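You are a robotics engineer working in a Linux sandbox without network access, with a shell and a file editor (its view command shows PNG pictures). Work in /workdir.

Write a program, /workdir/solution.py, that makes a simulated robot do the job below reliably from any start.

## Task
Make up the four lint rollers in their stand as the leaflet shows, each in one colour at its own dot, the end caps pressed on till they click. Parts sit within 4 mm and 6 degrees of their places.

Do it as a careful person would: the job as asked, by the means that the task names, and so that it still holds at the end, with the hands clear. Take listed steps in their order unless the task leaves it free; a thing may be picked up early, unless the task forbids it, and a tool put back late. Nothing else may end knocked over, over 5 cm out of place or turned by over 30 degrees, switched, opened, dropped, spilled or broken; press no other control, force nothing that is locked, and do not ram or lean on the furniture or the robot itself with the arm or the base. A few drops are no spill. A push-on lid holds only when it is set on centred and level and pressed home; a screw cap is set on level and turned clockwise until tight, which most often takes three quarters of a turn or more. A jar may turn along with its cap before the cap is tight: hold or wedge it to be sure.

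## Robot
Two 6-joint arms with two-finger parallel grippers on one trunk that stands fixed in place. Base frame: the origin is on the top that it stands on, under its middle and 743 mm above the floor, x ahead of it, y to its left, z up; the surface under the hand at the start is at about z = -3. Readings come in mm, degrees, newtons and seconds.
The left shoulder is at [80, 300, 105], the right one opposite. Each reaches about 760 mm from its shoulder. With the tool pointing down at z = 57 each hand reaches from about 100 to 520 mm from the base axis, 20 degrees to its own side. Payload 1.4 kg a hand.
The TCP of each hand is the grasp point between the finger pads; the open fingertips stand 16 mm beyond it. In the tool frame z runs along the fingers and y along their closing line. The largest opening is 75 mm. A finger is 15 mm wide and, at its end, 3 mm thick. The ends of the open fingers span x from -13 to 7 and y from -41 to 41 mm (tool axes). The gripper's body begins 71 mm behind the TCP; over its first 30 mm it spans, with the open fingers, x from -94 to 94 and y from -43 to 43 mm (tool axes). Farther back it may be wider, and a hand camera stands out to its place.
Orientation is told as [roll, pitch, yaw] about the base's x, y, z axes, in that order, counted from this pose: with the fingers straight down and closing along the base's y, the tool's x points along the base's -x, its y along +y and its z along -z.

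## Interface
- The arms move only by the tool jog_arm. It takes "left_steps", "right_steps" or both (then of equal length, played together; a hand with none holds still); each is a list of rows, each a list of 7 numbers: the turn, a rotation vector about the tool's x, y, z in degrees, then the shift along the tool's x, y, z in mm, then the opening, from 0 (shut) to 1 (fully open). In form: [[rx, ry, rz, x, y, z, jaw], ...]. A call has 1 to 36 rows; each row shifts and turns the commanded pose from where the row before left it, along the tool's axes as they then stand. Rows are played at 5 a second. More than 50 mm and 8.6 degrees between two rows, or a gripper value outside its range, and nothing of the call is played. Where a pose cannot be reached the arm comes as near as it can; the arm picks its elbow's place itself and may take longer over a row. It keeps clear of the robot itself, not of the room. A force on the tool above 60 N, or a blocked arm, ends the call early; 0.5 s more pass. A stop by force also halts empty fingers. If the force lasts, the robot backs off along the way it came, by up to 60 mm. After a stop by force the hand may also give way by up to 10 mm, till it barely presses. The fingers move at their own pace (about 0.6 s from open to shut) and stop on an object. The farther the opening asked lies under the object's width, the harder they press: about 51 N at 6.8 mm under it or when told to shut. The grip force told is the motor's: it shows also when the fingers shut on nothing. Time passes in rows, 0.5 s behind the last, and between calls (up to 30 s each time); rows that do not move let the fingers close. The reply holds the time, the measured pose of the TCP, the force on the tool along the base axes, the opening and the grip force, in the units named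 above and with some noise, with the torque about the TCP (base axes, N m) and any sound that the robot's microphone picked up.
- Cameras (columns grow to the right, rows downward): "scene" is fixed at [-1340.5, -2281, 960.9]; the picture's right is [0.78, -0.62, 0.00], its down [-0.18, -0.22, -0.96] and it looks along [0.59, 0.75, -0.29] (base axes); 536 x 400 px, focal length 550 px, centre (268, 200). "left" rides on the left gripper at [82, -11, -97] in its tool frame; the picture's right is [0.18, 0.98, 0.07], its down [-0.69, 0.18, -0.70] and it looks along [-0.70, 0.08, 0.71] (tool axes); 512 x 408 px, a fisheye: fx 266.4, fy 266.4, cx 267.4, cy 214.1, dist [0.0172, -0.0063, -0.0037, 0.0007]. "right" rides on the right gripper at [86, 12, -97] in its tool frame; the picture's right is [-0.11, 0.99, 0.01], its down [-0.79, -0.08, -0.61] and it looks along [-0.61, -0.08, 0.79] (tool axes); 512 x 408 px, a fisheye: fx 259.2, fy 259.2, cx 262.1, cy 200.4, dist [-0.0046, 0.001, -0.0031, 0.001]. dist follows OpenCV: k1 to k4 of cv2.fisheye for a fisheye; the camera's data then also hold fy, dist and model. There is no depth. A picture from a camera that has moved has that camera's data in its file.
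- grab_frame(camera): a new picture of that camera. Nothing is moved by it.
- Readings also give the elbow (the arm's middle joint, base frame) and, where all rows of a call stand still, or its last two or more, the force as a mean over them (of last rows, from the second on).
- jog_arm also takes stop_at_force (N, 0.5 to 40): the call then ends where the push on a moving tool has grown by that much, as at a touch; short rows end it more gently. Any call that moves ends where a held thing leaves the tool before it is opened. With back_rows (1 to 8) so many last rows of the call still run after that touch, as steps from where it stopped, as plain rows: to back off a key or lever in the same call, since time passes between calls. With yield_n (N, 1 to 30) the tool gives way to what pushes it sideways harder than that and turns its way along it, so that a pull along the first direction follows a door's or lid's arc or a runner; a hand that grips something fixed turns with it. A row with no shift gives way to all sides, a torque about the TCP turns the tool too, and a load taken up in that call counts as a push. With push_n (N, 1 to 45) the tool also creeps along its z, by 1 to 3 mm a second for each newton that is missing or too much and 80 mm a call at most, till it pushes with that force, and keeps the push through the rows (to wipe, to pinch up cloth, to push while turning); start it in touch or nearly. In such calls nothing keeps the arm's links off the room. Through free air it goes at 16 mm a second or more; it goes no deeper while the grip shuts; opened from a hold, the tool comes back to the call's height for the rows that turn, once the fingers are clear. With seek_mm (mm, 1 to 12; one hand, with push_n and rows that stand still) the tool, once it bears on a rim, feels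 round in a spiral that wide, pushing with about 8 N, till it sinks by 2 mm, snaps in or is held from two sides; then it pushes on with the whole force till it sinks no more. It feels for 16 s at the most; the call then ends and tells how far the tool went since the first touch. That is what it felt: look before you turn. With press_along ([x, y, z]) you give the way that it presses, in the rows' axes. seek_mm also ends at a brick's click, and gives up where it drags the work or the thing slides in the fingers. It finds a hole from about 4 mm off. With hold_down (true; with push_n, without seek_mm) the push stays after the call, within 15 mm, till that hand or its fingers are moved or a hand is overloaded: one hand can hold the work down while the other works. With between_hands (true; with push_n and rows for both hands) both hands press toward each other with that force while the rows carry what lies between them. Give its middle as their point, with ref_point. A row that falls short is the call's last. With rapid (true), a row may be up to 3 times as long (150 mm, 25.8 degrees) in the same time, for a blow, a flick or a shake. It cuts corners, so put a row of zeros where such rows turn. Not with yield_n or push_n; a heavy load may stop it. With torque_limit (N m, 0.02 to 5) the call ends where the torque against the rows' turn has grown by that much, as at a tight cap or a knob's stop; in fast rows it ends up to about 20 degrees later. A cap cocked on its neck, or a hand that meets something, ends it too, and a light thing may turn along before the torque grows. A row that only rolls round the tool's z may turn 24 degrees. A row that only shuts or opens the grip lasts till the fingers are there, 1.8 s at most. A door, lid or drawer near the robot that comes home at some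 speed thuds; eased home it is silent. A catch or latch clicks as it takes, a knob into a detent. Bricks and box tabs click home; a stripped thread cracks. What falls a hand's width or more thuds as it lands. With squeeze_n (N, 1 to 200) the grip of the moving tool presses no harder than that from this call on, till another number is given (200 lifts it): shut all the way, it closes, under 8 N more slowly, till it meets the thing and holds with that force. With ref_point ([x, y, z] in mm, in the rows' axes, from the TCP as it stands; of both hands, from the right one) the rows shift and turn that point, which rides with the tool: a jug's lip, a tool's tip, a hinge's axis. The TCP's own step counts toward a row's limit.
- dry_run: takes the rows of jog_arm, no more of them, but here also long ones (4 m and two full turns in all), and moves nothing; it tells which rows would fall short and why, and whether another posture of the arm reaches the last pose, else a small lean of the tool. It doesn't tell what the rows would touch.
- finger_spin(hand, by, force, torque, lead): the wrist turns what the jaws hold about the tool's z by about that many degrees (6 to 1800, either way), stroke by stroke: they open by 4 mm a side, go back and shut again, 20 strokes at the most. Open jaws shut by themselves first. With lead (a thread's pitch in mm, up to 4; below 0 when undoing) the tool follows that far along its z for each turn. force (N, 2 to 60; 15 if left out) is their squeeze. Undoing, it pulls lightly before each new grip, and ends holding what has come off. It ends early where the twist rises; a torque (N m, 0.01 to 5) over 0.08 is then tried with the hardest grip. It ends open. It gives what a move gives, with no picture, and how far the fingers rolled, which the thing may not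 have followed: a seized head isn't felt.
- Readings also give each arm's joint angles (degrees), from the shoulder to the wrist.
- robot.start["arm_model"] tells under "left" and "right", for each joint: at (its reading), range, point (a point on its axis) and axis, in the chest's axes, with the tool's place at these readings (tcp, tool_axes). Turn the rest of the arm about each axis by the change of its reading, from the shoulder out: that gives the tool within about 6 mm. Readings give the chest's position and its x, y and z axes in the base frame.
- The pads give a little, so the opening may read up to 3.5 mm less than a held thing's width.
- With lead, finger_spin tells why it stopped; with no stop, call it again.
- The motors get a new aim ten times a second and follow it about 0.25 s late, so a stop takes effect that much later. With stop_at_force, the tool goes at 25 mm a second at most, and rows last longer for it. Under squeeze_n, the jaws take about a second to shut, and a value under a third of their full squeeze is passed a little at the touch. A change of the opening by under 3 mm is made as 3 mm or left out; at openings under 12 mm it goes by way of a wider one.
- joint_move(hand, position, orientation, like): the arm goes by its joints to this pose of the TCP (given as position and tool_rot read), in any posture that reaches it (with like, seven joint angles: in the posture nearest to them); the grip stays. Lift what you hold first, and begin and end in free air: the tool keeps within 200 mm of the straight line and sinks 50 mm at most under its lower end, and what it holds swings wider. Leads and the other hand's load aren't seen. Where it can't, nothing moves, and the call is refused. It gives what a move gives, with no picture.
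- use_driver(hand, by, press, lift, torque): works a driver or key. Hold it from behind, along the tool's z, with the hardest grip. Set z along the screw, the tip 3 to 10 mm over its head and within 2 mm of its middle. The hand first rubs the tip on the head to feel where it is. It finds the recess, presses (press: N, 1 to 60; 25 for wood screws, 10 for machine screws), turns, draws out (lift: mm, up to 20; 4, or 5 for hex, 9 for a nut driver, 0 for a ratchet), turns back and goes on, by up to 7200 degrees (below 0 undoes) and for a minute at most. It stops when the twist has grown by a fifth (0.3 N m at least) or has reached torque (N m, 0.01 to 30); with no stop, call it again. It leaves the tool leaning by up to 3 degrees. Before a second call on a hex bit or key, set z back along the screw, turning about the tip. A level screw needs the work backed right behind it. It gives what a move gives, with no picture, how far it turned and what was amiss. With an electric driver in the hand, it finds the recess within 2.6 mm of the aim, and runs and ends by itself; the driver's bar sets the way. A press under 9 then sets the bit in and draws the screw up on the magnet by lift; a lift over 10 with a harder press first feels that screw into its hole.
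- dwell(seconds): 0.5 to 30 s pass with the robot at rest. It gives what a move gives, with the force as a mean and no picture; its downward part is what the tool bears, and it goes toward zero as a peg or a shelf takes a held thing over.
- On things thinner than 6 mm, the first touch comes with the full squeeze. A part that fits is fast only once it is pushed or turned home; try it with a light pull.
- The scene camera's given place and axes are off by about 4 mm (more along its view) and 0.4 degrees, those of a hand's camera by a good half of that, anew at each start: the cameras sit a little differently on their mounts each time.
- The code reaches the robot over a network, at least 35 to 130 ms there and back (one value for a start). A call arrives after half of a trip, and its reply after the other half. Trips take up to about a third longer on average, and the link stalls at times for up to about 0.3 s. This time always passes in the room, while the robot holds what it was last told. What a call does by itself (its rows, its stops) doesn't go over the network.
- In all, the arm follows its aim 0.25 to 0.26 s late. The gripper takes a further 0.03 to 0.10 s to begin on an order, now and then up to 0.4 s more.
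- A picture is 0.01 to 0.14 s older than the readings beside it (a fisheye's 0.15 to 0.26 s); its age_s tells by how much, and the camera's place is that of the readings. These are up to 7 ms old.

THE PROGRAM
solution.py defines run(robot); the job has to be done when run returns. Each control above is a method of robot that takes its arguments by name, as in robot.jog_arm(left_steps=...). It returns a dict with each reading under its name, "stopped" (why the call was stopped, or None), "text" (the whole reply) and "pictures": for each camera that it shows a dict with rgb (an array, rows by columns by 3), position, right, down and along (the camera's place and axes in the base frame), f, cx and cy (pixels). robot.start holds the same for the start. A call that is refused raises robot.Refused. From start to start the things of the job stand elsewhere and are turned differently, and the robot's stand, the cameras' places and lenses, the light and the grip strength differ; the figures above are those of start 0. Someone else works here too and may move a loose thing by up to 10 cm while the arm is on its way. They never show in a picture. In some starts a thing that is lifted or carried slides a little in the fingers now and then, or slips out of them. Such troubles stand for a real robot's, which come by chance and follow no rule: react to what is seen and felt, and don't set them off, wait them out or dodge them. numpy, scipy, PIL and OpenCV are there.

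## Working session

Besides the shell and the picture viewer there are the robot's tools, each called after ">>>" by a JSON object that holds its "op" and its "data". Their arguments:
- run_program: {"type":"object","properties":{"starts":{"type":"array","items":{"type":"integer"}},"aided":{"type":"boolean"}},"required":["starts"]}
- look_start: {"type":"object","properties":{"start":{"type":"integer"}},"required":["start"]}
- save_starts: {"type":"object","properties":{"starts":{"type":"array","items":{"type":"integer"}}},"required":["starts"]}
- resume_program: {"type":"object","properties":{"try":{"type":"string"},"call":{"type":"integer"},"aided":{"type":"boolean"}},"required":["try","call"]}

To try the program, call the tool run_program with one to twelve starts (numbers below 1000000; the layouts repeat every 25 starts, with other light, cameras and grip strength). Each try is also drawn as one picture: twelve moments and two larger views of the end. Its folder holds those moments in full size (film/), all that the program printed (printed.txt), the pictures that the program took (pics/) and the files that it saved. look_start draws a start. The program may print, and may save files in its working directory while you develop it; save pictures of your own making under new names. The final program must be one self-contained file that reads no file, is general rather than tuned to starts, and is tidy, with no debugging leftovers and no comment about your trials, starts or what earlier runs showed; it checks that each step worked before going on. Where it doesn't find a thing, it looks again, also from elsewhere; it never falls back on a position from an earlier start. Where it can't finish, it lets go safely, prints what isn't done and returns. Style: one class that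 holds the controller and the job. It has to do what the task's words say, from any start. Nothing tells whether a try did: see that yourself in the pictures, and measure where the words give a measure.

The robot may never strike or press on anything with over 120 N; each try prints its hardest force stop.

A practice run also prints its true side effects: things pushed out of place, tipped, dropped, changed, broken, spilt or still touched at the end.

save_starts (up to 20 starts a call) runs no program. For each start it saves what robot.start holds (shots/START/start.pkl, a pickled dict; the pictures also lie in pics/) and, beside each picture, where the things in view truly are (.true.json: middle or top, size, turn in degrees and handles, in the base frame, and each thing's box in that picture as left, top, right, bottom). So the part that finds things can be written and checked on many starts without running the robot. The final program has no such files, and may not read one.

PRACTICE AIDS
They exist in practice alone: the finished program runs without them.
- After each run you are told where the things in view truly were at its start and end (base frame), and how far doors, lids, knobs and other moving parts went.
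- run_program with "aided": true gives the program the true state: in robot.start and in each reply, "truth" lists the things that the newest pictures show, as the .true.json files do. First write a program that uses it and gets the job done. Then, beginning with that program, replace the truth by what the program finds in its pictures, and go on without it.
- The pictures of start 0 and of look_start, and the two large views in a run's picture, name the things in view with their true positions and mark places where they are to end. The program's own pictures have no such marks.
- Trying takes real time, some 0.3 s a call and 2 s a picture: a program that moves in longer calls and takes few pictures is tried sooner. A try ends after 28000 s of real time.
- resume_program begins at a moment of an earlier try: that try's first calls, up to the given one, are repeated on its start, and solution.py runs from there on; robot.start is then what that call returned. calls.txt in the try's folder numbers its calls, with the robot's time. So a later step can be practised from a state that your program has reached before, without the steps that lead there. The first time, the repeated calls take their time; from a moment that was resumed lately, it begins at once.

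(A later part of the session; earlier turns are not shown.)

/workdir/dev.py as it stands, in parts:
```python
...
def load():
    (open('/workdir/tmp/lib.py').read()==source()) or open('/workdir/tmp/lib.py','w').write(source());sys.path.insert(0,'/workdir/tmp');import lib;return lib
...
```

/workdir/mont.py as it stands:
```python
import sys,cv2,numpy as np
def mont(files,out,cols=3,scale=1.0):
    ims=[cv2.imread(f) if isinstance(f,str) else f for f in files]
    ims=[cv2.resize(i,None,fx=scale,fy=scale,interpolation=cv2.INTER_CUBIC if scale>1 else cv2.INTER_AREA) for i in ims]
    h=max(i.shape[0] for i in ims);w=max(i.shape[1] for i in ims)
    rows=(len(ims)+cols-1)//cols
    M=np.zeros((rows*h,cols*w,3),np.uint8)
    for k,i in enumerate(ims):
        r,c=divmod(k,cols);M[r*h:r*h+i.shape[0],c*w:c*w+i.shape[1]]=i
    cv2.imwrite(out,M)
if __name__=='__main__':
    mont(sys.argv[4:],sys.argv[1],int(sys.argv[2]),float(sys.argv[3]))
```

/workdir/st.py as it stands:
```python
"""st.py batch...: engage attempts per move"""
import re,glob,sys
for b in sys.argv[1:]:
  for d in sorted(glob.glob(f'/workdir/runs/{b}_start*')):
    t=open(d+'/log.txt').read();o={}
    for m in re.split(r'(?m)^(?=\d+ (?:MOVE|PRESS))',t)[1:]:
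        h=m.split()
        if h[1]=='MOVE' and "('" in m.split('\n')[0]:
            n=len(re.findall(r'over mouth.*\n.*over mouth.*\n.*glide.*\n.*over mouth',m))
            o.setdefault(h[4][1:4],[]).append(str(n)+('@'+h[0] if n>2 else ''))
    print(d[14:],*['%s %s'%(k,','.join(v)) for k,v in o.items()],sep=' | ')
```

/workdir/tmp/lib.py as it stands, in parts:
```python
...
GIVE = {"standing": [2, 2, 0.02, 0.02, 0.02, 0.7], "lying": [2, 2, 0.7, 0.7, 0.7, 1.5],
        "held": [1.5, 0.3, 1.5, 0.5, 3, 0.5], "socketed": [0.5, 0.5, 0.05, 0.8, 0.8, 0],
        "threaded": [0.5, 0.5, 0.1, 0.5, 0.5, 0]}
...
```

>>> {"op": "run_program", "data": {"starts": [106,57,59,36,37,50,54,58]}}

```text
start 106: the program ran to its end; ended at 1446 s after 1120 calls; force stops 0; side effects: none; picture: runs/033_start106/film.png
truly, at the start (base frame, mm): roller stand middle [185.0, -184.0, 15.0], turned -99.0 degrees; orange roller handle middle [233.0, -518.0, 19.0], turned -89.0 degrees; orange guard ring middle [367.0, -239.0, 0.0], turned -85.0 degrees; roller core middle [209.0, 31.0, 43.0], turned 107.0 degrees; sticky refill middle [303.0, 54.0, 43.0], turned 35.0 degrees; blue roller handle middle [231.0, -417.0, 19.0], turned -89.0 degrees; blue guard ring middle [259.0, 207.0, 0.0], turned 63.0 degrees; roller core middle [186.0, 119.0, 43.0], turned 169.0 degrees; sticky refill middle [87.0, 143.0, 43.0], turned -98.0 degrees; green roller handle middle [233.0, -568.0, 19.0], turned -89.0 degrees; green guard ring middle [331.0, -39.0, 0.0], turned -57.0 degrees; roller core middle [111.0, 5.0, 43.0], turned -2.0 degrees; sticky refill middle [389.0, 54.0, 43.0], turned -148.0 degrees; red roller handle middle [232.0, -467.0, 19.0], turned -89.0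 degrees; red guard ring middle [297.0, -260.0, 0.0], turned -71.0 degrees; roller core middle [424.0, 192.0, 43.0], turned -133.0 degrees
truly, at the end (base frame, mm): roller stand middle [201.0, -188.0, 15.0], turned -92.0 degrees; orange roller handle middle [213.0, -75.0, 107.0], turned -52.0 degrees; orange guard ring middle [213.0, -75.0, 98.0], turned -102.0 degrees; sticky refill middle [205.0, -302.0, 151.0], turned -6.0 degrees; blue roller handle middle [210.0, -150.0, 107.0], turned -81.0 degrees; blue guard ring middle [211.0, -151.0, 98.0], turned 48.0 degrees; sticky refill middle [213.0, -73.0, 151.0], turned -127.0 degrees; green roller handle middle [208.0, -226.0, 107.0], turned -60.0 degrees; green guard ring middle [207.0, -226.0, 98.0], turned -118.0 degrees; roller core middle [213.0, -74.0, 151.0], turned 74.0 degrees; sticky refill middle [207.0, -227.0, 151.0], turned 172.0 degrees; red roller handle middle [205.0, -302.0, 107.0], turned -92.0 degrees; red guard ring middle [205.0, -302.0, 98.0], turned -162.0 degrees; sticky refill middle [210.0, -151.0, 151.0], turned 126.0 degrees; orange end cap middle [213.0, -75.0, 208.0], turned 122.0 degrees; blue end cap middle [210.0, -150.0, 208.0], turned 94.0 degrees
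All four rollers are made up.

start 57: the program ran to its end; ended at 1429 s after 1014 calls; force stops 0; side effects: none; picture: runs/033_start57/film.png
truly, at the start (base frame, mm): roller stand middle [199.0, -76.0, 12.0], turned 124.0 degrees; orange roller handle middle [396.0, -379.0, 16.0], turned -80.0 degrees; orange guard ring middle [388.0, -200.0, -2.0], turned -70.0 degrees; roller core middle [156.0, 161.0, 39.0], turned -86.0 degrees; sticky refill middle [368.0, 47.0, 39.0], turned 53.0 degrees; blue roller handle middle [380.0, -285.0, 16.0], turned -80.0 degrees; blue guard ring middle [376.0, -50.0, -2.0], turned -101.0 degrees; roller core middle [274.0, 285.0, 39.0], turned -37.0 degrees; sticky refill middle [593.0, 188.0, 39.0], turned 165.0 degrees; green roller handle middle [404.0, -425.0, 16.0], turned -80.0 degrees; green guard ring middle [304.0, 158.0, -2.0], turned -30.0 degrees; roller core middle [141.0, 230.0, 39.0], turned 4.0 degrees; sticky refill middle [476.0, 193.0, 39.0], turned -65.0 degrees; red roller handle middle [388.0, -332.0, 16.0], turned -80.0 degrees; red guard ring middle [394.0, -132.0, -2.0], turned 65.0 degrees; roller core middle [514.0, 277.0, 39.0], turned 66.0 degrees
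truly, at the end (base frame, mm): roller stand middle [199.0, -76.0, 12.0], turned 124.0 degrees; orange roller handle middle [252.0, -170.0, 100.0], turned -73.0 degrees; orange guard ring middle [253.0, -170.0, 91.0], turned -55.0 degrees; sticky refill middle [212.0, -110.0, 142.0], turned 51.0 degrees; blue roller handle middle [213.0, -110.0, 100.0], turned -65.0 degrees; blue guard ring middle [213.0, -109.0, 91.0], turned -139.0 degrees; sticky refill middle [133.0, 10.0, 142.0], turned 96.0 degrees; green roller handle middle [173.0, -50.0, 100.0], turned -63.0 degrees; green guard ring middle [173.0, -49.0, 91.0], turned -45.0 degrees; sticky refill middle [173.0, -49.0, 142.0], turned -127.0 degrees; red roller handle middle [133.0, 10.0, 100.0], turned 27.0 degrees; red guard ring middle [133.0, 10.0, 91.0], turned 42.0 degrees; sticky refill middle [252.0, -169.0, 142.0], turned -38.0 degrees; orange end cap middle [252.0, -170.0, 196.0], turned 68.0 degrees; blue end cap middle [213.0, -110.0, 196.0], turned -156.0 degrees; green end cap middle [173.0, -50.0, 196.0], turned 91.0 degrees
Setback: the blue cap is not where it was
All four rollers are made up.

start 59: the program ran to its end; ended at 1743 s after 1315 calls; force stops 0; side effects: none; picture: runs/033_start59/film.png
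truly, at the start (base frame, mm): roller stand middle [277.0, -86.0, 19.0], turned -82.0 degrees; orange roller handle middle [400.0, -430.0, 24.0], turned -87.0 degrees; orange guard ring middle [172.0, -284.0, 5.0], turned 32.0 degrees; sticky refill middle [357.0, 105.0, 48.0], turned 34.0 degrees; blue roller handle middle [394.0, -331.0, 24.0], turned -86.0 degrees; blue guard ring middle [510.0, 199.0, 5.0], turned 159.0 degrees; roller core middle [397.0, -122.0, 48.0], turned -157.0 degrees; sticky refill middle [656.0, 204.0, 48.0], turned -49.0 degrees; green roller handle middle [403.0, -481.0, 24.0], turned -86.0 degrees; green guard ring middle [54.0, 163.0, 5.0], turned -44.0 degrees; roller core middle [166.0, 54.0, 48.0], turned -93.0 degrees; sticky refill middle [445.0, 330.0, 48.0], turned -49.0 degrees; red roller handle middle [397.0, -380.0, 24.0], turned -87.0 degrees; red guard ring middle [383.0, 231.0, 5.0], turned -45.0 degrees; roller core middle [319.0, 150.0, 48.0], turned 95.0 degrees; sticky refill middle [271.0, 230.0, 48.0], turned 148.0 degrees
truly, at the end (base frame, mm): roller stand middle [277.0, -86.0, 19.0], turned -82.0 degrees; orange roller handle middle [269.0, 27.0, 111.0], turned -62.0 degrees; orange guard ring middle [269.0, 27.0, 102.0], turned -180.0 degrees; sticky refill middle [280.0, -47.0, 155.0], turned 4.0 degrees; blue roller handle middle [280.0, -47.0, 111.0], turned -67.0 degrees; blue guard ring middle [280.0, -47.0, 102.0], turned 98.0 degrees; sticky refill middle [290.0, -121.0, 155.0], turned -99.0 degrees; green roller handle middle [290.0, -122.0, 111.0], turned -53.0 degrees; green guard ring middle [291.0, -122.0, 102.0], turned 82.0 degrees; sticky refill middle [269.0, 26.0, 155.0], turned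 -103.0 degrees; red roller handle middle [300.0, -196.0, 111.0], turned -94.0 degrees; red guard ring middle [301.0, -196.0, 102.0], turned -169.0 degrees; sticky refill middle [299.0, -197.0, 155.0], turned 125.0 degrees; orange end cap middle [269.0, 27.0, 211.0], turned -33.0 degrees; blue end cap middle [280.0, -47.0, 211.0], turned -137.0 degrees; green end cap middle [290.0, -122.0, 211.0], turned 172.0 degrees
All four rollers are made up.

start 36: the program ran to its end; ended at 1497 s after 1099 calls; force stops 0; side effects: none; picture: runs/033_start36/film.png
truly, at the start (base frame, mm): roller stand middle [249.0, -116.0, 18.0], turned -96.0 degrees; orange roller handle middle [328.0, -454.0, 23.0], turned -89.0 degrees; orange guard ring middle [88.0, -65.0, 2.0], turned -153.0 degrees; roller core middle [338.0, 133.0, 49.0], turned 170.0 degrees; sticky refill middle [335.0, 322.0, 49.0], turned -72.0 degrees; blue roller handle middle [328.0, -343.0, 23.0], turned -90.0 degrees; blue guard ring middle [120.0, 40.0, 2.0], turned 176.0 degrees; roller core middle [356.0, 186.0, 49.0], turned -76.0 degrees; sticky refill middle [523.0, 253.0, 49.0], turned 3.0 degrees; green roller handle middle [329.0, -508.0, 23.0], turned -90.0 degrees; green guard ring middle [508.0, 84.0, 2.0], turned -84.0 degrees; roller core middle [278.0, 101.0, 49.0], turned 141.0 degrees; sticky refill middle [508.0, 160.0, 49.0], turned 135.0 degrees; red roller handle middle [328.0, -399.0, 23.0], turned -89.0 degrees; red guard ring middle [382.0, -183.0, 2.0], turned -66.0 degrees; roller core middle [190.0, 214.0, 49.0], turned 123.0 degrees
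truly, at the end (base frame, mm): roller stand middle [249.0, -116.0, 18.0], turned -96.0 degrees; orange roller handle middle [270.0, 6.0, 118.0], turned -62.0 degrees; orange guard ring middle [270.0, 6.0, 108.0], turned 113.0 degrees; sticky refill middle [270.0, 6.0, 166.0], turned -142.0 degrees; blue roller handle middle [262.0, -75.0, 118.0], turned -86.0 degrees; blue guard ring middle [262.0, -75.0, 108.0], turned 89.0 degrees; sticky refill middle [261.0, -76.0, 166.0], turned -54.0 degrees; green roller handle middle [254.0, -158.0, 118.0], turned -88.0 degrees; green guard ring middle [254.0, -158.0, 108.0], turned -118.0 degrees; sticky refill middle [253.0, -159.0, 166.0], turned 73.0 degrees; red roller handle middle [245.0, -239.0, 118.0], turned -103.0 degrees; red guard ring middle [246.0, -239.0, 108.0], turned -107.0 degrees; sticky refill middle [247.0, -238.0, 166.0], turned -75.0 degrees; orange end cap middle [270.0, 6.0, 228.0], turned 80.0 degrees; blue end cap middle [262.0, -75.0, 228.0], turned -117.0 degrees; green end cap middle [254.0, -158.0, 228.0], turned -91.0 degrees
Setback: the orange cap is not where it was
All four rollers are made up.

start 37: the program ran to its end; ended at 1424 s after 1023 calls; force stops 0; side effects: none; picture: runs/033_start37/film.png
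truly, at the start (base frame, mm): roller stand middle [271.0, -114.0, 16.0], turned -91.0 degrees; orange roller handle middle [364.0, -428.0, 20.0], turned -97.0 degrees; orange guard ring middle [376.0, -228.0, 1.0], turned -88.0 degrees; roller core middle [166.0, -60.0, 45.0], turned 125.0 degrees; sticky refill middle [439.0, 95.0, 45.0], turned 15.0 degrees; blue roller handle middle [377.0, -326.0, 20.0], turned -97.0 degrees; blue guard ring middle [127.0, 2.0, 1.0], turned 131.0 degrees; roller core middle [153.0, 169.0, 45.0], turned -80.0 degrees; sticky refill middle [415.0, 3.0, 45.0], turned -60.0 degrees; green roller handle middle [358.0, -477.0, 20.0], turned -97.0 degrees; green guard ring middle [456.0, -85.0, 1.0], turned 53.0 degrees; roller core middle [390.0, 200.0, 45.0], turned 73.0 degrees; sticky refill middle [476.0, 318.0, 45.0], turned 108.0 degrees; red roller handle middle [371.0, -375.0, 20.0], turned -97.0 degrees; red guard ring middle [273.0, 110.0, 1.0], turned 145.0 degrees; roller core middle [266.0, 259.0, 45.0], turned 3.0 degrees
truly, at the end (base frame, mm): roller stand middle [271.0, -114.0, 16.0], turned -91.0 degrees; orange roller handle middle [280.0, 2.0, 110.0], turned -78.0 degrees; orange guard ring middle [280.0, 1.0, 100.0], turned -103.0 degrees; sticky refill middle [281.0, 1.0, 155.0], turned -11.0 degrees; blue roller handle middle [280.0, -75.0, 110.0], turned -23.0 degrees; blue guard ring middle [280.0, -76.0, 100.0], turned -131.0 degrees; sticky refill middle [278.0, -229.0, 155.0], turned -90.0 degrees; green roller handle middle [279.0, -152.0, 110.0], turned -85.0 degrees; green guard ring middle [279.0, -153.0, 101.0], turned 25.0 degrees; sticky refill middle [278.0, -153.0, 155.0], turned 27.0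 degrees; red roller handle middle [278.0, -229.0, 110.0], turned -66.0 degrees; red guard ring middle [278.0, -229.0, 100.0], turned 141.0 degrees; sticky refill middle [280.0, -76.0, 155.0], turned 123.0 degrees; orange end cap middle [280.0, 2.0, 213.0], turned 104.0 degrees; blue end cap middle [280.0, -75.0, 213.0], turned 147.0 degrees; green end cap middle [279.0, -152.0, 213.0], turned 142.0 degrees
Setback: stopped in row 8 (right hand): the held thing left the tool; the commanded pose is now the measured one
Setback: stopped in row 8 (right hand): the held thing left the tool; the commanded pose is now the measured one
All four rollers are made up.

start 50: the program ran to its end; ended at 1456 s after 1075 calls; force stops 0; side effects: none; picture: runs/033_start50/film.png
truly, at the start (base frame, mm): roller stand middle [207.0, -141.0, 19.0], turned -95.0 degrees; orange roller handle middle [309.0, -474.0, 24.0], turned -83.0 degrees; orange guard ring middle [286.0, -288.0, 3.0], turned -103.0 degrees; roller core middle [160.0, 175.0, 50.0], turned -33.0 degrees; sticky refill middle [407.0, 65.0, 50.0], turned -91.0 degrees; blue roller handle middle [295.0, -365.0, 24.0], turned -83.0 degrees; blue guard ring middle [304.0, -89.0, 3.0], turned -88.0 degrees; roller core middle [45.0, -92.0, 50.0], turned -146.0 degrees; sticky refill middle [330.0, 124.0, 50.0], turned -27.0 degrees; green roller handle middle [317.0, -530.0, 24.0], turned -82.0 degrees; green guard ring middle [329.0, -20.0, 3.0], turned -76.0 degrees; roller core middle [348.0, 273.0, 50.0], turned -107.0 degrees; sticky refill middle [560.0, 207.0, 50.0], turned 123.0 degrees; red roller handle middle [302.0, -420.0, 24.0], turned -83.0 degrees; red guard ring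 middle [339.0, -188.0, 3.0], turned 18.0 degrees; roller core middle [268.0, 118.0, 50.0], turned -21.0 degrees
truly, at the end (base frame, mm): roller stand middle [207.0, -141.0, 19.0], turned -95.0 degrees; orange guard ring middle [226.0, -18.0, 110.0], turned -66.0 degrees; sticky refill middle [205.0, -265.0, 168.0], turned -141.0 degrees; blue roller handle middle [219.0, -100.0, 120.0], turned -72.0 degrees; blue guard ring middle [219.0, -101.0, 110.0], turned -178.0 degrees; roller core middle [226.0, -18.0, 168.0], turned -159.0 degrees; sticky refill middle [212.0, -183.0, 168.0], turned -73.0 degrees; green roller handle middle [212.0, -183.0, 120.0], turned -58.0 degrees; green guard ring middle [212.0, -182.0, 110.0], turned -131.0 degrees; sticky refill middle [226.0, -19.0, 168.0], turned 70.0 degrees; red roller handle middle [205.0, -265.0, 120.0], turned -56.0 degrees; red guard ring middle [205.0, -265.0, 110.0], turned -39.0 degrees; roller core middle [219.0, -101.0, 168.0], turned -92.0 degrees; sticky refill middle [219.0, -101.0, 168.0], turned -93.0 degrees; orange end cap middle [226.0, -18.0, 230.0], turned -119.0 degrees; blue end cap middle [219.0, -100.0, 230.0], turned -83.0 degrees
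Setback: the green cap is not where it was
All four rollers are made up.

start 54: the program ran to its end; ended at 1445 s after 1022 calls; force stops 0; side effects: none; picture: runs/033_start54/film.png
truly, at the start (base frame, mm): roller stand middle [279.0, -98.0, 17.0], turned -93.0 degrees; orange roller handle middle [345.0, -414.0, 22.0], turned -89.0 degrees; orange guard ring middle [362.0, -228.0, 2.0], turned -94.0 degrees; roller core middle [418.0, 96.0, 46.0], turned -6.0 degrees; sticky refill middle [84.0, 81.0, 46.0], turned -43.0 degrees; blue roller handle middle [342.0, -312.0, 22.0], turned -88.0 degrees; blue guard ring middle [130.0, -48.0, 2.0], turned 93.0 degrees; roller core middle [347.0, 289.0, 46.0], turned -72.0 degrees; sticky refill middle [121.0, 185.0, 46.0], turned 134.0 degrees; green roller handle middle [343.0, -475.0, 22.0], turned -95.0 degrees; green guard ring middle [223.0, 155.0, 2.0], turned 165.0 degrees; roller core middle [676.0, 122.0, 46.0], turned -134.0 degrees; sticky refill middle [503.0, 159.0, 46.0], turned 79.0 degrees; red roller handle middle [343.0, -364.0, 22.0], turned -89.0 degrees; red guard ring middle [391.0, -58.0, 2.0], turned -129.0 degrees; roller core middle [314.0, 221.0, 46.0], turned -59.0 degrees
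truly, at the end (base frame, mm): roller stand middle [279.0, -98.0, 17.0], turned -93.0 degrees; orange roller handle middle [294.0, 16.0, 111.0], turned -61.0 degrees; orange guard ring middle [293.0, 16.0, 102.0], turned -45.0 degrees; sticky refill middle [294.0, 17.0, 156.0], turned 31.0 degrees; blue roller handle middle [289.0, -61.0, 111.0], turned -72.0 degrees; blue guard ring middle [289.0, -61.0, 102.0], turned 2.0 degrees; sticky refill middle [281.0, -214.0, 156.0], turned 70.0 degrees; green roller handle middle [285.0, -138.0, 111.0], turned -92.0 degrees; green guard ring middle [285.0, -138.0, 102.0], turned 111.0 degrees; sticky refill middle [285.0, -139.0, 156.0], turned 16.0 degrees; red roller handle middle [280.0, -215.0, 111.0], turned -64.0 degrees; red guard ring middle [281.0, -215.0, 102.0], turned 156.0 degrees; sticky refill middle [289.0, -61.0, 156.0], turned -83.0 degrees; orange end cap middle [294.0, 16.0, 214.0], turned -97.0 degrees; blue end cap middle [289.0, -61.0, 214.0], turned 122.0 degrees; green end cap middle [285.0, -138.0, 214.0], turned 57.0 degrees
All four rollers are made up.

start 58: the program ran to its end; ended at 1381 s after 965 calls; force stops 0; side effects: none; picture: runs/033_start58/film.png
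truly, at the start (base frame, mm): roller stand middle [279.0, -134.0, 17.0], turned -95.0 degrees; orange roller handle middle [282.0, -474.0, 21.0], turned -91.0 degrees; orange guard ring middle [359.0, -248.0, 1.0], turned -123.0 degrees; roller core middle [461.0, 64.0, 46.0], turned 95.0 degrees; sticky refill middle [133.0, -137.0, 47.0], turned -148.0 degrees; blue roller handle middle [284.0, -368.0, 21.0], turned -91.0 degrees; blue guard ring middle [229.0, 112.0, 1.0], turned -37.0 degrees; roller core middle [446.0, 131.0, 46.0], turned 73.0 degrees; sticky refill middle [547.0, 202.0, 47.0], turned 74.0 degrees; green roller handle middle [281.0, -525.0, 21.0], turned -91.0 degrees; green guard ring middle [348.0, 131.0, 1.0], turned 36.0 degrees; roller core middle [389.0, -86.0, 46.0], turned -37.0 degrees; sticky refill middle [546.0, 99.0, 47.0], turned -110.0 degrees; red roller handle middle [283.0, -422.0, 21.0], turned -91.0 degrees; red guard ring middle [399.0, -184.0, 1.0], turned -102.0 degrees; roller core middle [286.0, 207.0, 46.0], turned 15.0 degrees
truly, at the end (base frame, mm): roller stand middle [279.0, -134.0, 17.0], turned -95.0 degrees; orange roller handle middle [298.0, -17.0, 113.0], turned -16.0 degrees; orange guard ring middle [298.0, -18.0, 103.0], turned -9.0 degrees; sticky refill middle [275.0, -252.0, 158.0], turned -148.0 degrees; blue roller handle middle [291.0, -96.0, 113.0], turned -28.0 degrees; blue guard ring middle [291.0, -96.0, 103.0], turned -92.0 degrees; sticky refill middle [291.0, -97.0, 158.0], turned 15.0 degrees; green roller handle middle [283.0, -174.0, 113.0], turned -42.0 degrees; green guard ring middle [283.0, -175.0, 103.0], turned 14.0 degrees; sticky refill middle [283.0, -173.0, 158.0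], turned -156.0 degrees; red roller handle middle [275.0, -252.0, 113.0], turned -38.0 degrees; red guard ring middle [276.0, -252.0, 103.0], turned -150.0 degrees; sticky refill middle [298.0, -18.0, 158.0], turned -95.0 degrees; orange end cap middle [298.0, -18.0, 218.0], turned 130.0 degrees; blue end cap middle [291.0, -96.0, 218.0], turned 25.0 degrees; green end cap middle [283.0, -174.0, 218.0], turned 34.0 degrees
All four rollers are made up.
```

```bash
cd /workdir; for d in runs/033_*; do echo $d $(grep -h SURVEY $d/log.txt) snaps $(grep -c "snap" $d/log.txt) giveup $(grep -c "GIVE UP" $d/log.txt) $(tail -1 $d/log.txt); grep -h "SETBACK\|FOUND" $d/log.txt | cut -c1-200; done; python st.py 033 2>&1 | tail -30
```

```text
runs/033_start106 78 SURVEY bench -4.3 scale 0.946 missing [] snaps 4 giveup 0 1120 END real=1994
90 FOUND slide [102. 138. 197. 264.] [131. 153. 203. 264.] [16. -4.  0.] 7.0
runs/033_start36 77 SURVEY bench -1.5 scale 1.029 missing [] snaps 4 giveup 0 1099 END real=2088
984 SETBACK the orange cap is not where it was ['carry_out', 'carry_out', 'pick_up']
996 FOUND ('ocap', 'standing', array([ 341., -161.,    8.]), array([-0., -0.,  1.]))
runs/033_start37 80 SURVEY bench -3.7 scale 0.967 missing [] snaps 4 giveup 0 1023 END real=1875
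93 SETBACK stopped in row 8 (right hand): the held thing left the tool; the commanded pose is now the measured one ['carry_out', 'carry_out', 'pick_up', 'glide', 'glide', 'drive', 'drive', 'play', 'pl
102 FOUND ('rhandle', 'lying', array([ 377., -366.,   24.]), array([ 0.99, -0.1 ,  0.  ]))
185 SETBACK stopped in row 8 (right hand): the held thing left the tool; the commanded pose is now the measured one ['carry_out', 'carry_out', 'pick_up', 'glide', 'glide', 'drive', 'drive', 'play', 'p
195 FOUND ('ohandle', 'lying', array([ 370., -418.,   24.]), array([ 1. , -0.1,  0. ]))
runs/033_start50 77 SURVEY bench -1.8 scale 1.030 missing [] snaps 4 giveup 0 1075 END real=2019
925 SETBACK the green cap is not where it was ['carry_out', 'carry_out', 'pick_up']
937 FOUND ('gcap', 'standing', array([ 329., -169.,    8.]), array([ 0., -0.,  1.]))
runs/033_start54 77 SURVEY bench -1.9 scale 0.967 missing [] snaps 4 giveup 0 1022 END real=2013
runs/033_start57 87 SURVEY bench -6.9 scale 0.898 missing [] snaps 4 giveup 0 1014 END real=1918
87 FOUND ('gcore1', 'standing', array([155., 158.,  45.]), array([ 0., -0.,  1.]))
753 SETBACK the blue cap is not where it was ['carry_out', 'carry_out', 'pick_up']
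766 FOUND ('bcap', 'standing', array([ 421., -154.,    7.]), array([-0., -0.,  1.]))
runs/033_start58 76 SURVEY bench -3.2 scale 0.983 missing [] snaps 4 giveup 0 965 END real=1896
runs/033_start59 86 SURVEY bench -2.1 scale 0.938 missing [] snaps 4 giveup 0 1315 END real=2242
86 FOUND ('gring', 'standing', array([ 73., 160.,   5.]), array([ 0., -0.,  1.]))
033_start106 | han 3@90,1,1,1,1,1 | rin 1,1,1,1 | cor 1,1,1,3@625 | ref 1,1,1,1 | cap 2,1,1,1
033_start36 | han 1,1,1,1,1,1 | rin 1,1,1,1 | cor 1,1,1,1 | ref 1,1,1,1 | cap 1,1,1,1
033_start37 | han 0,1,1,0,1,2,1 | rin 1,1,1,1 | cor 1,1,1,1 | ref 1,1,1,1 | cap 1,1,1,1
033_start50 | han 1,1,1,1,1,1 | rin 1,1,1,1 | cor 1,1,1,1 | ref 1,2,1,1 | cap 1,1,0,2,1
033_start54 | han 1,2,1,1,1 | rin 1,1,1,1 | cor 1,1,1,1 | ref 1,1,1,1 | cap 1,1,1,1
033_start57 | han 1,1,1,1,1 | rin 1,1,1,1 | cor 1,1,1,1 | ref 1,1,1,1 | cap 0,1,1,1,1
033_start58 | han 1,1,1,1 | rin 1,1,1,1 | cor 1,1,1,1 | ref 1,1,1,1 | cap 1,1,1,1
033_start59 | han 1,1,1,1,1 | rin 1,1,1,7@470 | cor 1,1,1,1 | ref 1,1,1,1 | cap 1,2,1,6@1170
```

View /workdir/runs/033_start106/film.png

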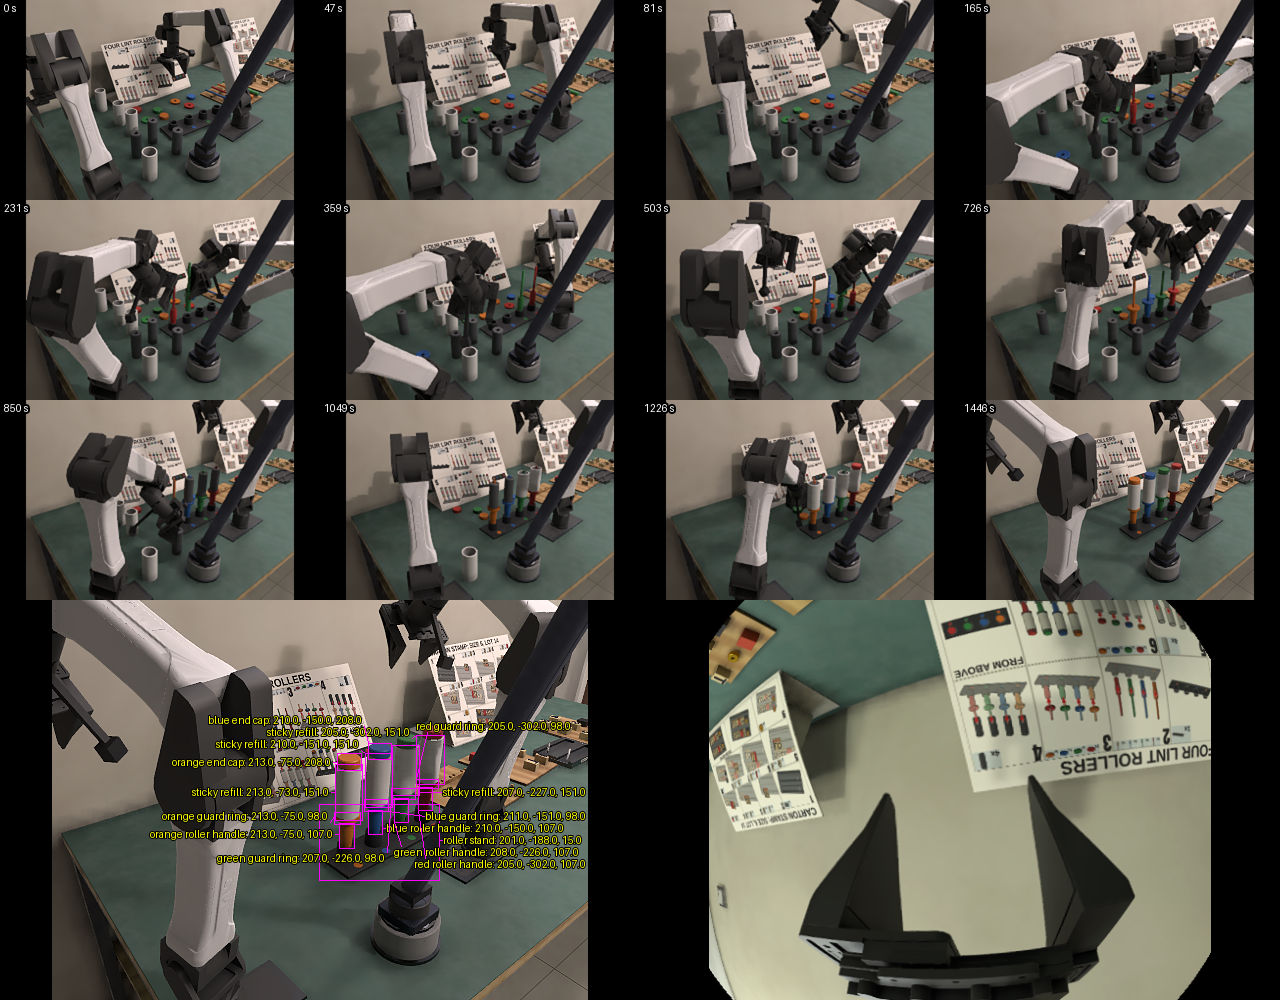

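```bash
cd /workdir; awk '$1>=470 && $1<=640' runs/033_start59/log.txt | grep -v "glide" | cut -c1-170 | head -120
```

```text
470   look right seen 0 missed
470     over mouth -0.0 [ 2.57 -1.29]
470     over mouth -0.0 [ 2.57 -1.29]
470  placed -0.011431475552789117 [ 2.57 -1.29  0.  ] tilt 0.0
470 MOVE t=676 real=766 gring left ('ring', 'green') merit 2.3 lean 40 h 19 slide 50 [373. 279.  -2.] [-59.  23. -14.  43.  10.  11.]
475   look left seen 4 missed
479   look left seen 6 missed
482  jaws [ 0 30] 46.0 26.9
485   look left seen 8 missed ('| held', True) [ 7.38  0.01 17.11] [-0.63 -0.01 -0.77]
489   look left seen 8 missed ('| held', True) [ 8.04  0.08 16.38] [-0.64 -0.   -0.77]
492   look left seen 9 missed ('| held', True) [ 8.09  0.06 16.3 ] [-0.64 -0.   -0.77]
493   look right seen 10 missed ('| held', True) [ 8.38  0.01 15.88] [-0.64 -0.   -0.77]
495     over mouth 10.3 [ 7.04 -0.46]
497     over mouth 10.7 [ 1.82 -2.69]
499     over mouth 12.4 [3.08 0.71]
501     over mouth 10.7 [3.58 0.63]
503     over mouth 11.9 [ 3.4  -0.13]
505     over mouth 12.6 [ 2.69 -1.26]
507     over mouth 14.3 [ 0.76 -0.03]
507     over mouth 14.3 [ 0.76 -0.03]
508     over mouth -0.5 [ 2.6  -3.26]
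511   look left seen 9 missed ('| held', True) [ 8.33  0.02 16.06] [-0.64  0.   -0.77]
513   look left seen 9 missed ('| held', True) [ 8.31  0.02 16.09] [-0.64  0.   -0.77]
514   look right seen 10 missed ('| held', True) [ 8.61 -0.03 15.68] [-0.64 -0.   -0.76]
516     over mouth 12.6 [6.35 0.03]
518     over mouth 13.3 [ 1.22 -1.61]
520     over mouth 13.3 [ 2.69 -1.29]
522     over mouth 14.0 [ 2.37 -0.24]
524     over mouth 13.5 [2.98 0.26]
526     over mouth 14.3 [ 3.39 -0.58]
528     over mouth 13.0 [ 1.81 -0.64]
528     over mouth 13.0 [ 1.81 -0.64]
529     over mouth 1.8 [ 3.82 -3.88]
534   look left seen 8 missed ('| held', True) [ 8.75 -0.   15.66] [-0.65 -0.01 -0.76]
535   look right seen 10 missed ('| held', True) [ 8.9   0.   15.49] [-0.65 -0.01 -0.76]
537     over mouth 15.2 [ 4.21 -1.25]
539     over mouth 12.9 [ 2.88 -2.89]
541     over mouth 13.4 [ 1.69 -1.4 ]
543     over mouth 13.6 [2.26 0.17]
545     over mouth 12.9 [ 2.21 -0.36]
547     over mouth 16.3 [ 2.4  -0.62]
549     over mouth 13.6 [ 2.15 -1.19]
549     over mouth 13.6 [ 2.15 -1.19]
550     over mouth 1.6 [ 4.28 -4.86]
553   look left seen 7 missed ('| held', True) [ 8.4   0.03 15.93] [-0.64 -0.01 -0.77]
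555   look left seen 7 missed ('| held', True) [ 8.3   0.06 16.08] [-0.64 -0.   -0.77]
556   look right seen 10 missed ('| held', True) [ 8.54  0.02 15.83] [-0.64 -0.01 -0.76]
558     over mouth 15.0 [ 5.53 -1.3 ]
560     over mouth 13.2 [ 0.75 -0.98]
562     over mouth 11.8 [1.37 0.16]
562     over mouth 11.8 [1.37 0.16]
563     over mouth -1.1 [ 3.23 -2.52]
566   look left seen 7 missed ('| held', True) [ 7.14 -0.01 17.69] [-0.64 -0.01 -0.77]
568   look left seen 7 missed ('| held', True) [ 7.27  0.03 17.53] [-0.64 -0.01 -0.77]
569   look right seen 10 missed ('| held', True) [ 7.75 -0.07 16.85] [-0.64 -0.01 -0.77]
571     over mouth 13.6 [ 4.26 -1.56]
573     over mouth 11.9 [ 0.4  -1.57]
575     over mouth 11.7 [0.14 0.02]
575     over mouth 11.7 [0.14 0.02]
576     over mouth -0.5 [ 1.74 -2.8 ]
581   look left seen 9 missed ('| held', True) [ 8.65  0.06 15.75] [-0.65 -0.   -0.76]
582   look right seen 10 missed ('| held', True) [ 8.77  0.06 15.61] [-0.65 -0.01 -0.76]
584     over mouth 11.8 [ 5.77 -1.16]
586     over mouth 13.6 [ 0.84 -3.03]
588     over mouth 10.3 [ 2.34 -0.68]
588     over mouth 10.3 [ 2.34 -0.68]
589     over mouth 1.6 [ 4.67 -4.36]
592   look left seen 8 missed ('| held', True) [ 6.83 -0.01 18.11] [-0.64 -0.01 -0.77]
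594   look left seen 8 missed ('| held', True) [ 6.74 -0.01 18.23] [-0.63 -0.01 -0.77]
595   look right seen 9 missed ('| held', None) [ 6.74 -0.01 18.23] [-0.63 -0.01 -0.77]
597     over mouth 9.7 [ 3.46 -0.57]
599     over mouth 9.3 [ 1.72 -0.1 ]
601     over mouth 9.3 [1.24 1.57]
603     over mouth 11.0 [-0.5   1.78]
603     over mouth 11.0 [-0.5   1.78]
604     over mouth -5.4 [0.53 0.2 ]
605   look left seen 8 missed ('| held', True) [ 6.81  0.01 18.15] [-0.63 -0.01 -0.77]
606   look right seen 10 missed ('| held', True) [ 7.24 -0.08 17.45] [-0.63 -0.01 -0.77]
606     over mouth -4.7 [0.03 0.  ]
606     over mouth -4.7 [0.03 0.  ]
610  jaws [62.72] 62.9 0.2
613   look left seen 9 missed
614   look right seen 10 missed
614     over mouth -113.2 [ 0.27 -0.53]
614     over mouth -113.2 [ 0.27 -0.53]
614  placed -0.12266415818064116 [ 0.27 -0.53 -0.  ] tilt 0.7
614 MOVE t=857 real=964 gcore1 right ('core', 'blue') merit 4.2 lean 50 h 57 slide 0 [180.  47.  -2.] [ 57. -15.  29.  34.  29.  30.]
622   look right seen 11 missed
625   look right seen 11 missed
627  jaws [ 0 25] 33.5 22.0
630   look right seen 11 missed ('| held', True) [46.29  0.12 33.34] [-0.8 -0.  -0.6]
634   look right seen 8 missed ('| held', True) [46.03  0.05 34.8 ] [-0.77 -0.   -0.64]
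637   look right seen 9 missed ('| held', True) [45.85 -0.01 34.8 ] [-0.76  0.   -0.65]
638   look left seen 10 missed ('| held', True) [46.06  0.02 34.56] [-0.77  0.   -0.64]
640     over mouth 3.6 [-1.53  3.42]
```

```bash
cd /workdir; awk '$1>=1170 && $1<=1300' runs/033_start59/log.txt | grep -v "glide" | cut -c1-170 | head -90; cat show.py | head -40
```

```text
1170   look right seen 7 missed
1170     over mouth 0.0 [-0.88 -0.41]
1170     over mouth 0.0 [-0.88 -0.41]
1170  placed 0.039662682720867704 [-0.88 -0.41  0.  ] tilt 0.0
1170 MOVE t=1576 real=2023 gcap left ('cap', 'green') merit 4.5 lean 40 h 20 slide 0 [ 129. -100.   -2.] [-61.  26. -33.  57.   1.  -0.]
1178   look left seen 8 missed
1181   look left seen 5 missed
1187  jaws [ 0 30] 39.0 25.6
1190   look left seen 8 missed ('| held', True) [ 4.87  0.02 21.  ] [-0.62  0.   -0.78]
1195   look left seen 10 missed ('| held', True) [ 5.24 -0.12 20.73] [-0.63 -0.   -0.77]
1198   look left seen 9 missed ('| held', True) [ 5.14 -0.16 20.85] [-0.63 -0.   -0.78]
1199   look right seen 16 missed ('| held', True) [ 5.22 -0.18 20.76] [-0.63 -0.   -0.77]
1201     over mouth 8.4 [ 2.68 -1.28]
1203     over mouth 9.0 [ 1.39 -0.03]
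1205     over mouth 9.2 [ 0.31 -0.19]
1205     over mouth 9.2 [ 0.31 -0.19]
1206     over mouth 1.4 [ 1.33 -2.03]
1209   look left seen 11 missed ('| held', True) [ 5.27 -0.16 20.67] [-0.63 -0.   -0.78]
1211   look left seen 11 missed ('| held', True) [ 5.28 -0.17 20.64] [-0.63 -0.01 -0.78]
1212   look right seen 17 missed ('| held', True) [ 5.51 -0.2  20.34] [-0.63 -0.01 -0.77]
1214     over mouth 8.7 [ 3.87 -1.37]
1216     over mouth 8.5 [0.72 0.28]
1216     over mouth 8.5 [0.72 0.28]
1217     over mouth 1.4 [ 2.03 -1.71]
1222   look left seen 11 missed ('| held', True) [ 5.73 -0.25 20.2 ] [-0.64 -0.   -0.77]
1223   look right seen 17 missed ('| held', True) [ 5.85 -0.25 20.07] [-0.64 -0.   -0.77]
1225     over mouth 9.7 [ 2.04 -1.18]
1227     over mouth 7.9 [ 1.1  -0.49]
1229     over mouth 7.1 [0.91 0.69]
1231     over mouth 7.3 [ 0.42 -1.06]
1231     over mouth 7.3 [ 0.42 -1.06]
1232     over mouth -0.2 [ 1.17 -1.87]
1235   look left seen 11 missed ('| held', True) [ 5.65 -0.24 20.22] [-0.63 -0.   -0.77]
1237   look left seen 11 missed ('| held', True) [ 5.66 -0.21 20.21] [-0.63 -0.   -0.77]
1238   look right seen 17 missed ('| held', True) [ 5.79 -0.23 20.1 ] [-0.64 -0.   -0.77]
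1240     over mouth 7.5 [2.59 0.9 ]
1242     over mouth 8.7 [ 2.14 -0.68]
1244     over mouth 9.0 [1.22 0.93]
1244     over mouth 9.0 [1.22 0.93]
1245     over mouth 0.5 [1.66 0.11]
1248   look left seen 11 missed ('| held', True) [ 5.65 -0.19 20.19] [-0.64 -0.01 -0.77]
1250   look left seen 11 missed ('| held', True) [ 5.55 -0.19 20.32] [-0.64 -0.01 -0.77]
1251   look right seen 17 missed ('| held', True) [ 5.77 -0.23 20.05] [-0.64 -0.   -0.77]
1253     over mouth 6.9 [ 2.48 -0.04]
1255     over mouth 6.4 [-0.49  0.13]
1255     over mouth 6.4 [-0.49  0.13]
1256     over mouth -2.1 [ 0.19 -0.79]
1261   look left seen 11 missed ('| held', True) [ 5.66 -0.15 20.24] [-0.64 -0.01 -0.77]
1262   look right seen 17 missed ('| held', True) [ 5.82 -0.17 20.03] [-0.64 -0.01 -0.77]
1264     over mouth 9.4 [1.81 0.17]
1266     over mouth 7.5 [ 2.25 -0.58]
1268     over mouth 6.4 [0.55 0.31]
1268     over mouth 6.4 [0.55 0.31]
1269     over mouth -3.1 [0.86 0.02]
1270   look left seen 10 missed ('| held', True) [ 5.77 -0.13 20.09] [-0.64  0.   -0.77]
1271   look right seen 17 missed ('| held', True) [ 5.63 -0.09 20.28] [-0.64 -0.   -0.77]
1271     over mouth -3.1 [0.17 0.17]
1271     over mouth -3.1 [0.17 0.17]
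1273  jaws [55.96] 55.9 0.0
1276   look left seen 10 missed
1277   look right seen 17 missed
1277     over mouth -5.8 [-0.14 -0.34]
1277     over mouth -5.8 [-0.14 -0.34]
1277  placed -0.3595378288997401 [-0.14 -0.34  0.  ] tilt 0.7
1277 PRESS green
1281   look right seen 15 missed
1284   look left seen 14 missed
1285   look right seen 16 missed
1289    push [ 290.9 -121.1  220. ] [1.1, 0.6, 4.8] [0.3 0.5 1.4 1.5 0.  0.6] 75.0
1290    push [ 290.6 -121.5  219.6] [0.2, 0.2, 7.4] [0.3 1.2 2.3 2.9 0.1 0.5] 77.0
1291    push [ 290.  -122.3  218.8] [1.0, 0.7, 13.0] [0.3 2.3 2.6 4.6 0.1 0.5] 78.0
1292    push [ 289.7 -122.2  218.4] [1.1, -0.4, 15.4] [0.2 3.1 3.3 5.6 0.1 0.5] 79.0
1293    push [ 290.4 -121.3  216.5] [0.1, -0.4, 18.2] [0.2 3.6 4.1 6.7 0.1 0.4] 80.0
1294   !! jog_arm heard: snap
1294    push [ 290.  -121.6  212.2] [-0.7, -0.7, 19.6] [ 0.   4.1  4.3  8.2 -0.   0.2] 81.0
1295    push [ 291.  -120.9  219.3] [-1.2, -0.6, 1.2] [ 0.3  0.2 -0.3  0.7 -0.1  0.3] 74.0
1298   look left seen 14 missed
1299   look right seen 14 missed
"""show.py run:n ... : overlays of logged pictures (after studying them); run like 022_0; a bare n keeps the run"""
from dev import *
from mont import mont
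import os
S=load()
def at(d,n,job=None):
    fs=sorted(glob.glob(d+'/v*.pkl'));f=min(fs,key=lambda f:abs(int(f[-8:-4])-n))
    st,h,pic=pickle.load(open(f,'rb'));j=S.RollerJob.__new__(S.RollerJob);vars(j).update(upgrade(st));j.robot=S.Record(grab_frame=lambda camera:{'pictures':{camera:pic}})
    if not hasattr(j.arms[h],'palettes'):
        import t1
        job=job or t1.setup(d if os.path.exists(d+'/log.pkl') else rd('017_1'))[1]
        for k in j.arms: j.arms[k].palettes=getattr(job.arms[k],'palettes',[])
    for a in j.arms.values(): vars(a).setdefault('failures',[])
    return j,j.picture(j.arms[h])
def rd(x): return glob.glob('/workdir/runs/'+(x.replace('_','_start') if '_' in x else x+'*'))[0]
def items(args):
    for a in args:
        if ':' in a: run,a=a.split(':')
        yield rd(run),int(a)
if __name__=='__main__':
    k=float(os.environ.get('K',1.5));ims=[]
    for d,n in items(sys.argv[1:]):
        j,v=at(d,n);j.study(v);im=overlay(S,j,v,k)[int(float(os.environ.get('TOP',100))*k):].copy();cv2.putText(im,str(n),(5,20),0,0.7,(0,0,255),2);ims.append(im)
    mont(ims,'tmp/a.png',min(len(ims),int(os.environ.get('C',2))),1)
```

```bash
cd /workdir; cat dr.py; python - <<'E'
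import pickle,numpy as np
np.set_printoptions(precision=2,suppress=True,linewidth=200)
D=pickle.load(open('runs/033_start59/drives.pkl','rb'))
for n,h,k,free,q0,goal,cmd,q in D:
    if h=='left' and (476<=n<=530): print(n,k,free,'move',(goal-q0)[:5],'lead',(cmd-goal)[:5],'err',(q-goal)[:5])
E
grep -n "^LAG" -A3 src/a_geometry.py
```

```text
"""dr.py run n0 n1: logged drives"""
from show import *
for n,h,held,free,q0,goal,cmd,q in pickle.load(open(rd(sys.argv[1])+'/drives.pkl','rb')):
    if int(sys.argv[2])<=n<=int(sys.argv[3]): print(n,h,held,'goal',goal.round(),'cmd-goal',(cmd-goal).round(1),'q-goal',(q-goal).round(1))
476 None True move [ -4.43   4.42   3.44 -10.54  -1.27] lead [-0.26  0.79  1.06 -1.43 -1.02] err [-0.21 -0.71  0.34 -0.63  0.29]
477 None True move [ 0.41  0.75 -0.36  0.6  -0.29] lead [ 0.19  0.97 -0.55  0.1  -1.13] err [-0.23 -0.24  0.25 -0.4   0.11]
480 None True move [-1.54  2.11  0.66 -3.47 -0.58] lead [-0.03  0.99  0.98 -1.22 -1.07] err [-0.01 -0.22  0.06  0.14  0.26]
481 None True move [-0.02  0.25 -0.05 -0.19 -0.27] lead [ 0.12  1.05  0.26 -1.24 -1.16] err [ 0.01  0.03  0.02 -0.08  0.16]
483 ring True move [ 0.07 -4.81 -6.88 11.58 -0.09] lead [ 0.03 -0.45 -0.67  0.15 -0.34] err [ 0.01  0.11  0.06 -0.36  0.07]
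486 ring True move [-67.26  25.81 -75.41  16.01 -17.98] lead [-0.06  1.27 -0.73  0.4  -1.06] err [ 0.01  0.72 -2.09  0.65 -0.73]
487 ring True move [ 0.03  8.13 -8.64 17.64 -4.94] lead [ 0.09  1.32 -0.65  0.24 -0.94] err [-0.11  2.09 -4.26  1.57 -0.27]
490 ring True move [ 0.22 -5.5  13.18 -7.92  0.39] lead [-0.5  -1.17  1.01 -1.48  0.08] err [ 0.02  0.76 -2.25  0.87  0.24]
494 ring True move [0.5  0.36 0.18 0.26 0.16] lead [0.37 1.17 1.06 0.19 0.28] err [ 0.28  1.42 -1.77  1.5   0.01]
495 ring True move [-1.05 -3.23  6.51 -4.56 -0.52] lead [ 0.04 -1.22  1.   -1.63 -0.73] err [ 0.65  0.67 -2.27  0.67  0.15]
496 ring True move [-0.11  1.09 -2.33  2.34  0.14] lead [-0.27  1.16 -0.65  0.16  0.26] err [ 0.03  0.81 -3.24  1.   -0.15]
497 ring True move [-0.89 -3.19  8.83 -4.42 -0.43] lead [-0.26 -1.35  1.   -1.76 -0.88] err [ 0.09  0.6  -2.15  0.3  -0.51]
498 ring True move [ 1.04  1.75 -3.38  3.08  1.14] lead [ 0.06  0.96 -0.65  0.03  0.13] err [ 0.03  0.26 -2.07  0.18 -0.17]
499 ring True move [-1.06 -2.97  8.16 -3.75 -0.41] lead [-0.01 -1.44  1.01 -1.8  -0.79] err [ 0.41 -0.09 -1.31 -0.18 -0.23]
500 ring True move [ 0.62  2.79 -4.77  3.74  0.81] lead [ 0.03  0.89 -0.65  0.01  0.13] err [-0.23  0.08 -1.47 -0.04 -0.18]
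501 ring True move [-0.84 -2.7   7.41 -3.48 -0.42] lead [-0.02 -1.41  1.01 -1.78 -0.79] err [ 0.45  0.32 -1.73  0.25 -0.29]
502 ring True move [ 0.61  2.3  -4.2   3.26  0.89] lead [ 0.02  0.86 -0.65  0.01  0.14] err [-0.08  0.32 -2.17  0.55 -0.13]
503 ring True move [-1.   -2.85  7.98 -4.02 -0.48] lead [-0.04 -1.44  1.01 -1.81 -0.79] err [ 0.45  0.64 -2.52  0.74 -0.21]
504 ring True move [ 0.63  1.9  -3.28  2.73  0.82] lead [ 0.02  0.79 -0.65 -0.06  0.15] err [-0.16  1.49 -4.33  1.43 -0.14]
505 ring True move [-0.92 -4.03 10.16 -4.91 -0.47] lead [-0.05 -1.52  1.01 -1.88 -0.79] err [ 0.34  0.5  -2.33  0.4  -0.1 ]
506 ring True move [ 0.74  2.05 -3.5   3.08  0.71] lead [ 0.01  0.79 -0.65 -0.06  0.15] err [-0.36 -0.   -2.4   0.2  -0.51]
507 ring True move [-0.68 -2.71  8.48 -3.76  0.04] lead [-0.05 -1.56  1.01 -1.91 -0.33] err [ 0.26 -0.28 -1.36 -0.16  0.01]
508 ring False move [ 0.04 -2.86 10.37 -7.58 -0.04] lead [-0.05 -1.59  1.08 -1.93 -0.26] err [ 0.03 -0.05 -1.55  0.07  0.11]
509 ring True move [ -0.05   5.13 -11.82  10.19  -0.  ] lead [ 0.04  0.77 -0.65 -0.08 -0.29] err [ 0.02  0.42 -2.6   0.66 -0.23]
515 ring True move [ 0.73  0.98 -0.37  0.92  0.37] lead [ 0.11  0.8  -0.7  -0.14  0.24] err [ 0.03  0.63 -2.85  0.84 -0.03]
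516 ring True move [-0.88 -2.5   7.74 -3.97 -0.44] lead [-0.01 -1.56  0.99 -1.93 -0.74] err [ 0.51  0.1  -1.76  0.29 -0.12]
517 ring True move [ 0.03  1.72 -2.94  2.76  0.51] lead [-0.07  0.61 -0.65 -0.21  0.22] err [ 0.03  0.36 -3.41  0.58 -0.4 ]
518 ring True move [-0.98 -2.73  9.03 -4.02 -0.24] lead [-0.27 -1.54  1.   -1.94 -0.77] err [ 0.17  0.28 -2.22  0.51 -0.38]
519 ring True move [ 0.96  2.07 -3.35  2.9   1.03] lead [ 0.01  0.56 -0.64 -0.25  0.23] err [-0.09 -0.09 -2.76  0.28 -0.04]
520 ring True move [-0.99 -2.48  8.68 -3.82 -0.58] lead [-0.08 -1.55  1.01 -1.98 -0.76] err [ 0.31  0.17 -1.88  0.01 -0.23]
521 ring True move [ 0.77  2.4  -4.02  3.52  0.85] lead [-0.01  0.56 -0.64 -0.27  0.23] err [-0.19  0.44 -2.88  0.49 -0.12]
522 ring True move [-0.84 -3.19  9.05 -4.1  -0.47] lead [-0.09 -1.56  1.01 -1.98 -0.72] err [ 0.33  0.36 -2.44  0.53 -0.1 ]
523 ring True move [ 0.7   2.38 -3.73  3.08  0.69] lead [-0.01  0.49 -0.64 -0.31  0.23] err [-0.29 -0.04 -2.5  -0.03 -0.3 ]
524 ring True move [-0.71 -2.74  8.71 -3.6  -0.27] lead [-0.12 -1.59  1.01 -2.02 -0.73] err [ 0.47  0.18 -1.99  0.21  0.03]
525 ring True move [ 0.53  2.59 -4.23  3.42  0.53] lead [ 0.01  0.48 -0.64 -0.31  0.26] err [-0.27  0.28 -2.63  0.59 -0.21]
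526 ring True move [-0.77 -3.02  8.8  -4.2  -0.38] lead [-0.11 -1.6   1.01 -2.03 -0.71] err [ 0.41  0.66 -2.98  0.77 -0.11]
527 ring True move [ 0.62  2.07 -3.19  2.84  0.7 ] lead [-0.02  0.44 -0.64 -0.35  0.25] err [-0.31  0.52 -4.06  0.87 -0.28]
528 ring True move [-0.71 -3.34 10.34 -4.52 -0.3 ] lead [-0.11 -1.66  1.01 -2.08 -0.71] err [ 0.19  0.55 -2.55  0.6  -0.32]
529 ring False move [ 0.03 -2.93 10.26 -7.39 -0.05] lead [-0.09 -1.8   1.07 -2.15 -0.18] err [ 0.02 -0.37 -1.41 -0.21  0.06]
530 ring True move [  0.06   4.77 -10.81   9.6    0.55] lead [-0.12  0.36 -0.65 -0.4   0.27] err [-0.04 -0.37 -1.64 -0.24 -0.21]
126:LAG = np.array([[0.32, 0, 0, 0], [0.17, 0.125, 0, -0.1], [0.15, 0.125, 0, -0.1], [0.55, 0.37, 0, -0.05],
127-                [0.5, 0.5, 0, 0], [0.43, 0.2, 0, 0]])
128:LAG_SPREAD = np.array([[0.08, 0, 0, 0.03]] + 2 * [[0.08, 0.03, 0.03, 0.08]] + 3 * [[0.12, 0.15, 0.12, 0.06]])
129-
130-# Corners of the convex pieces of a finger (y counts from its pad) and of the palm, in the tool frame.
131-FINGER = (np.array([[7, 0, 16], [7, 3, 16], [-6, 0, 16], [-6, 3, 16], [7, 0, -70], [7, 30, -70], [7, 30, -46],
```

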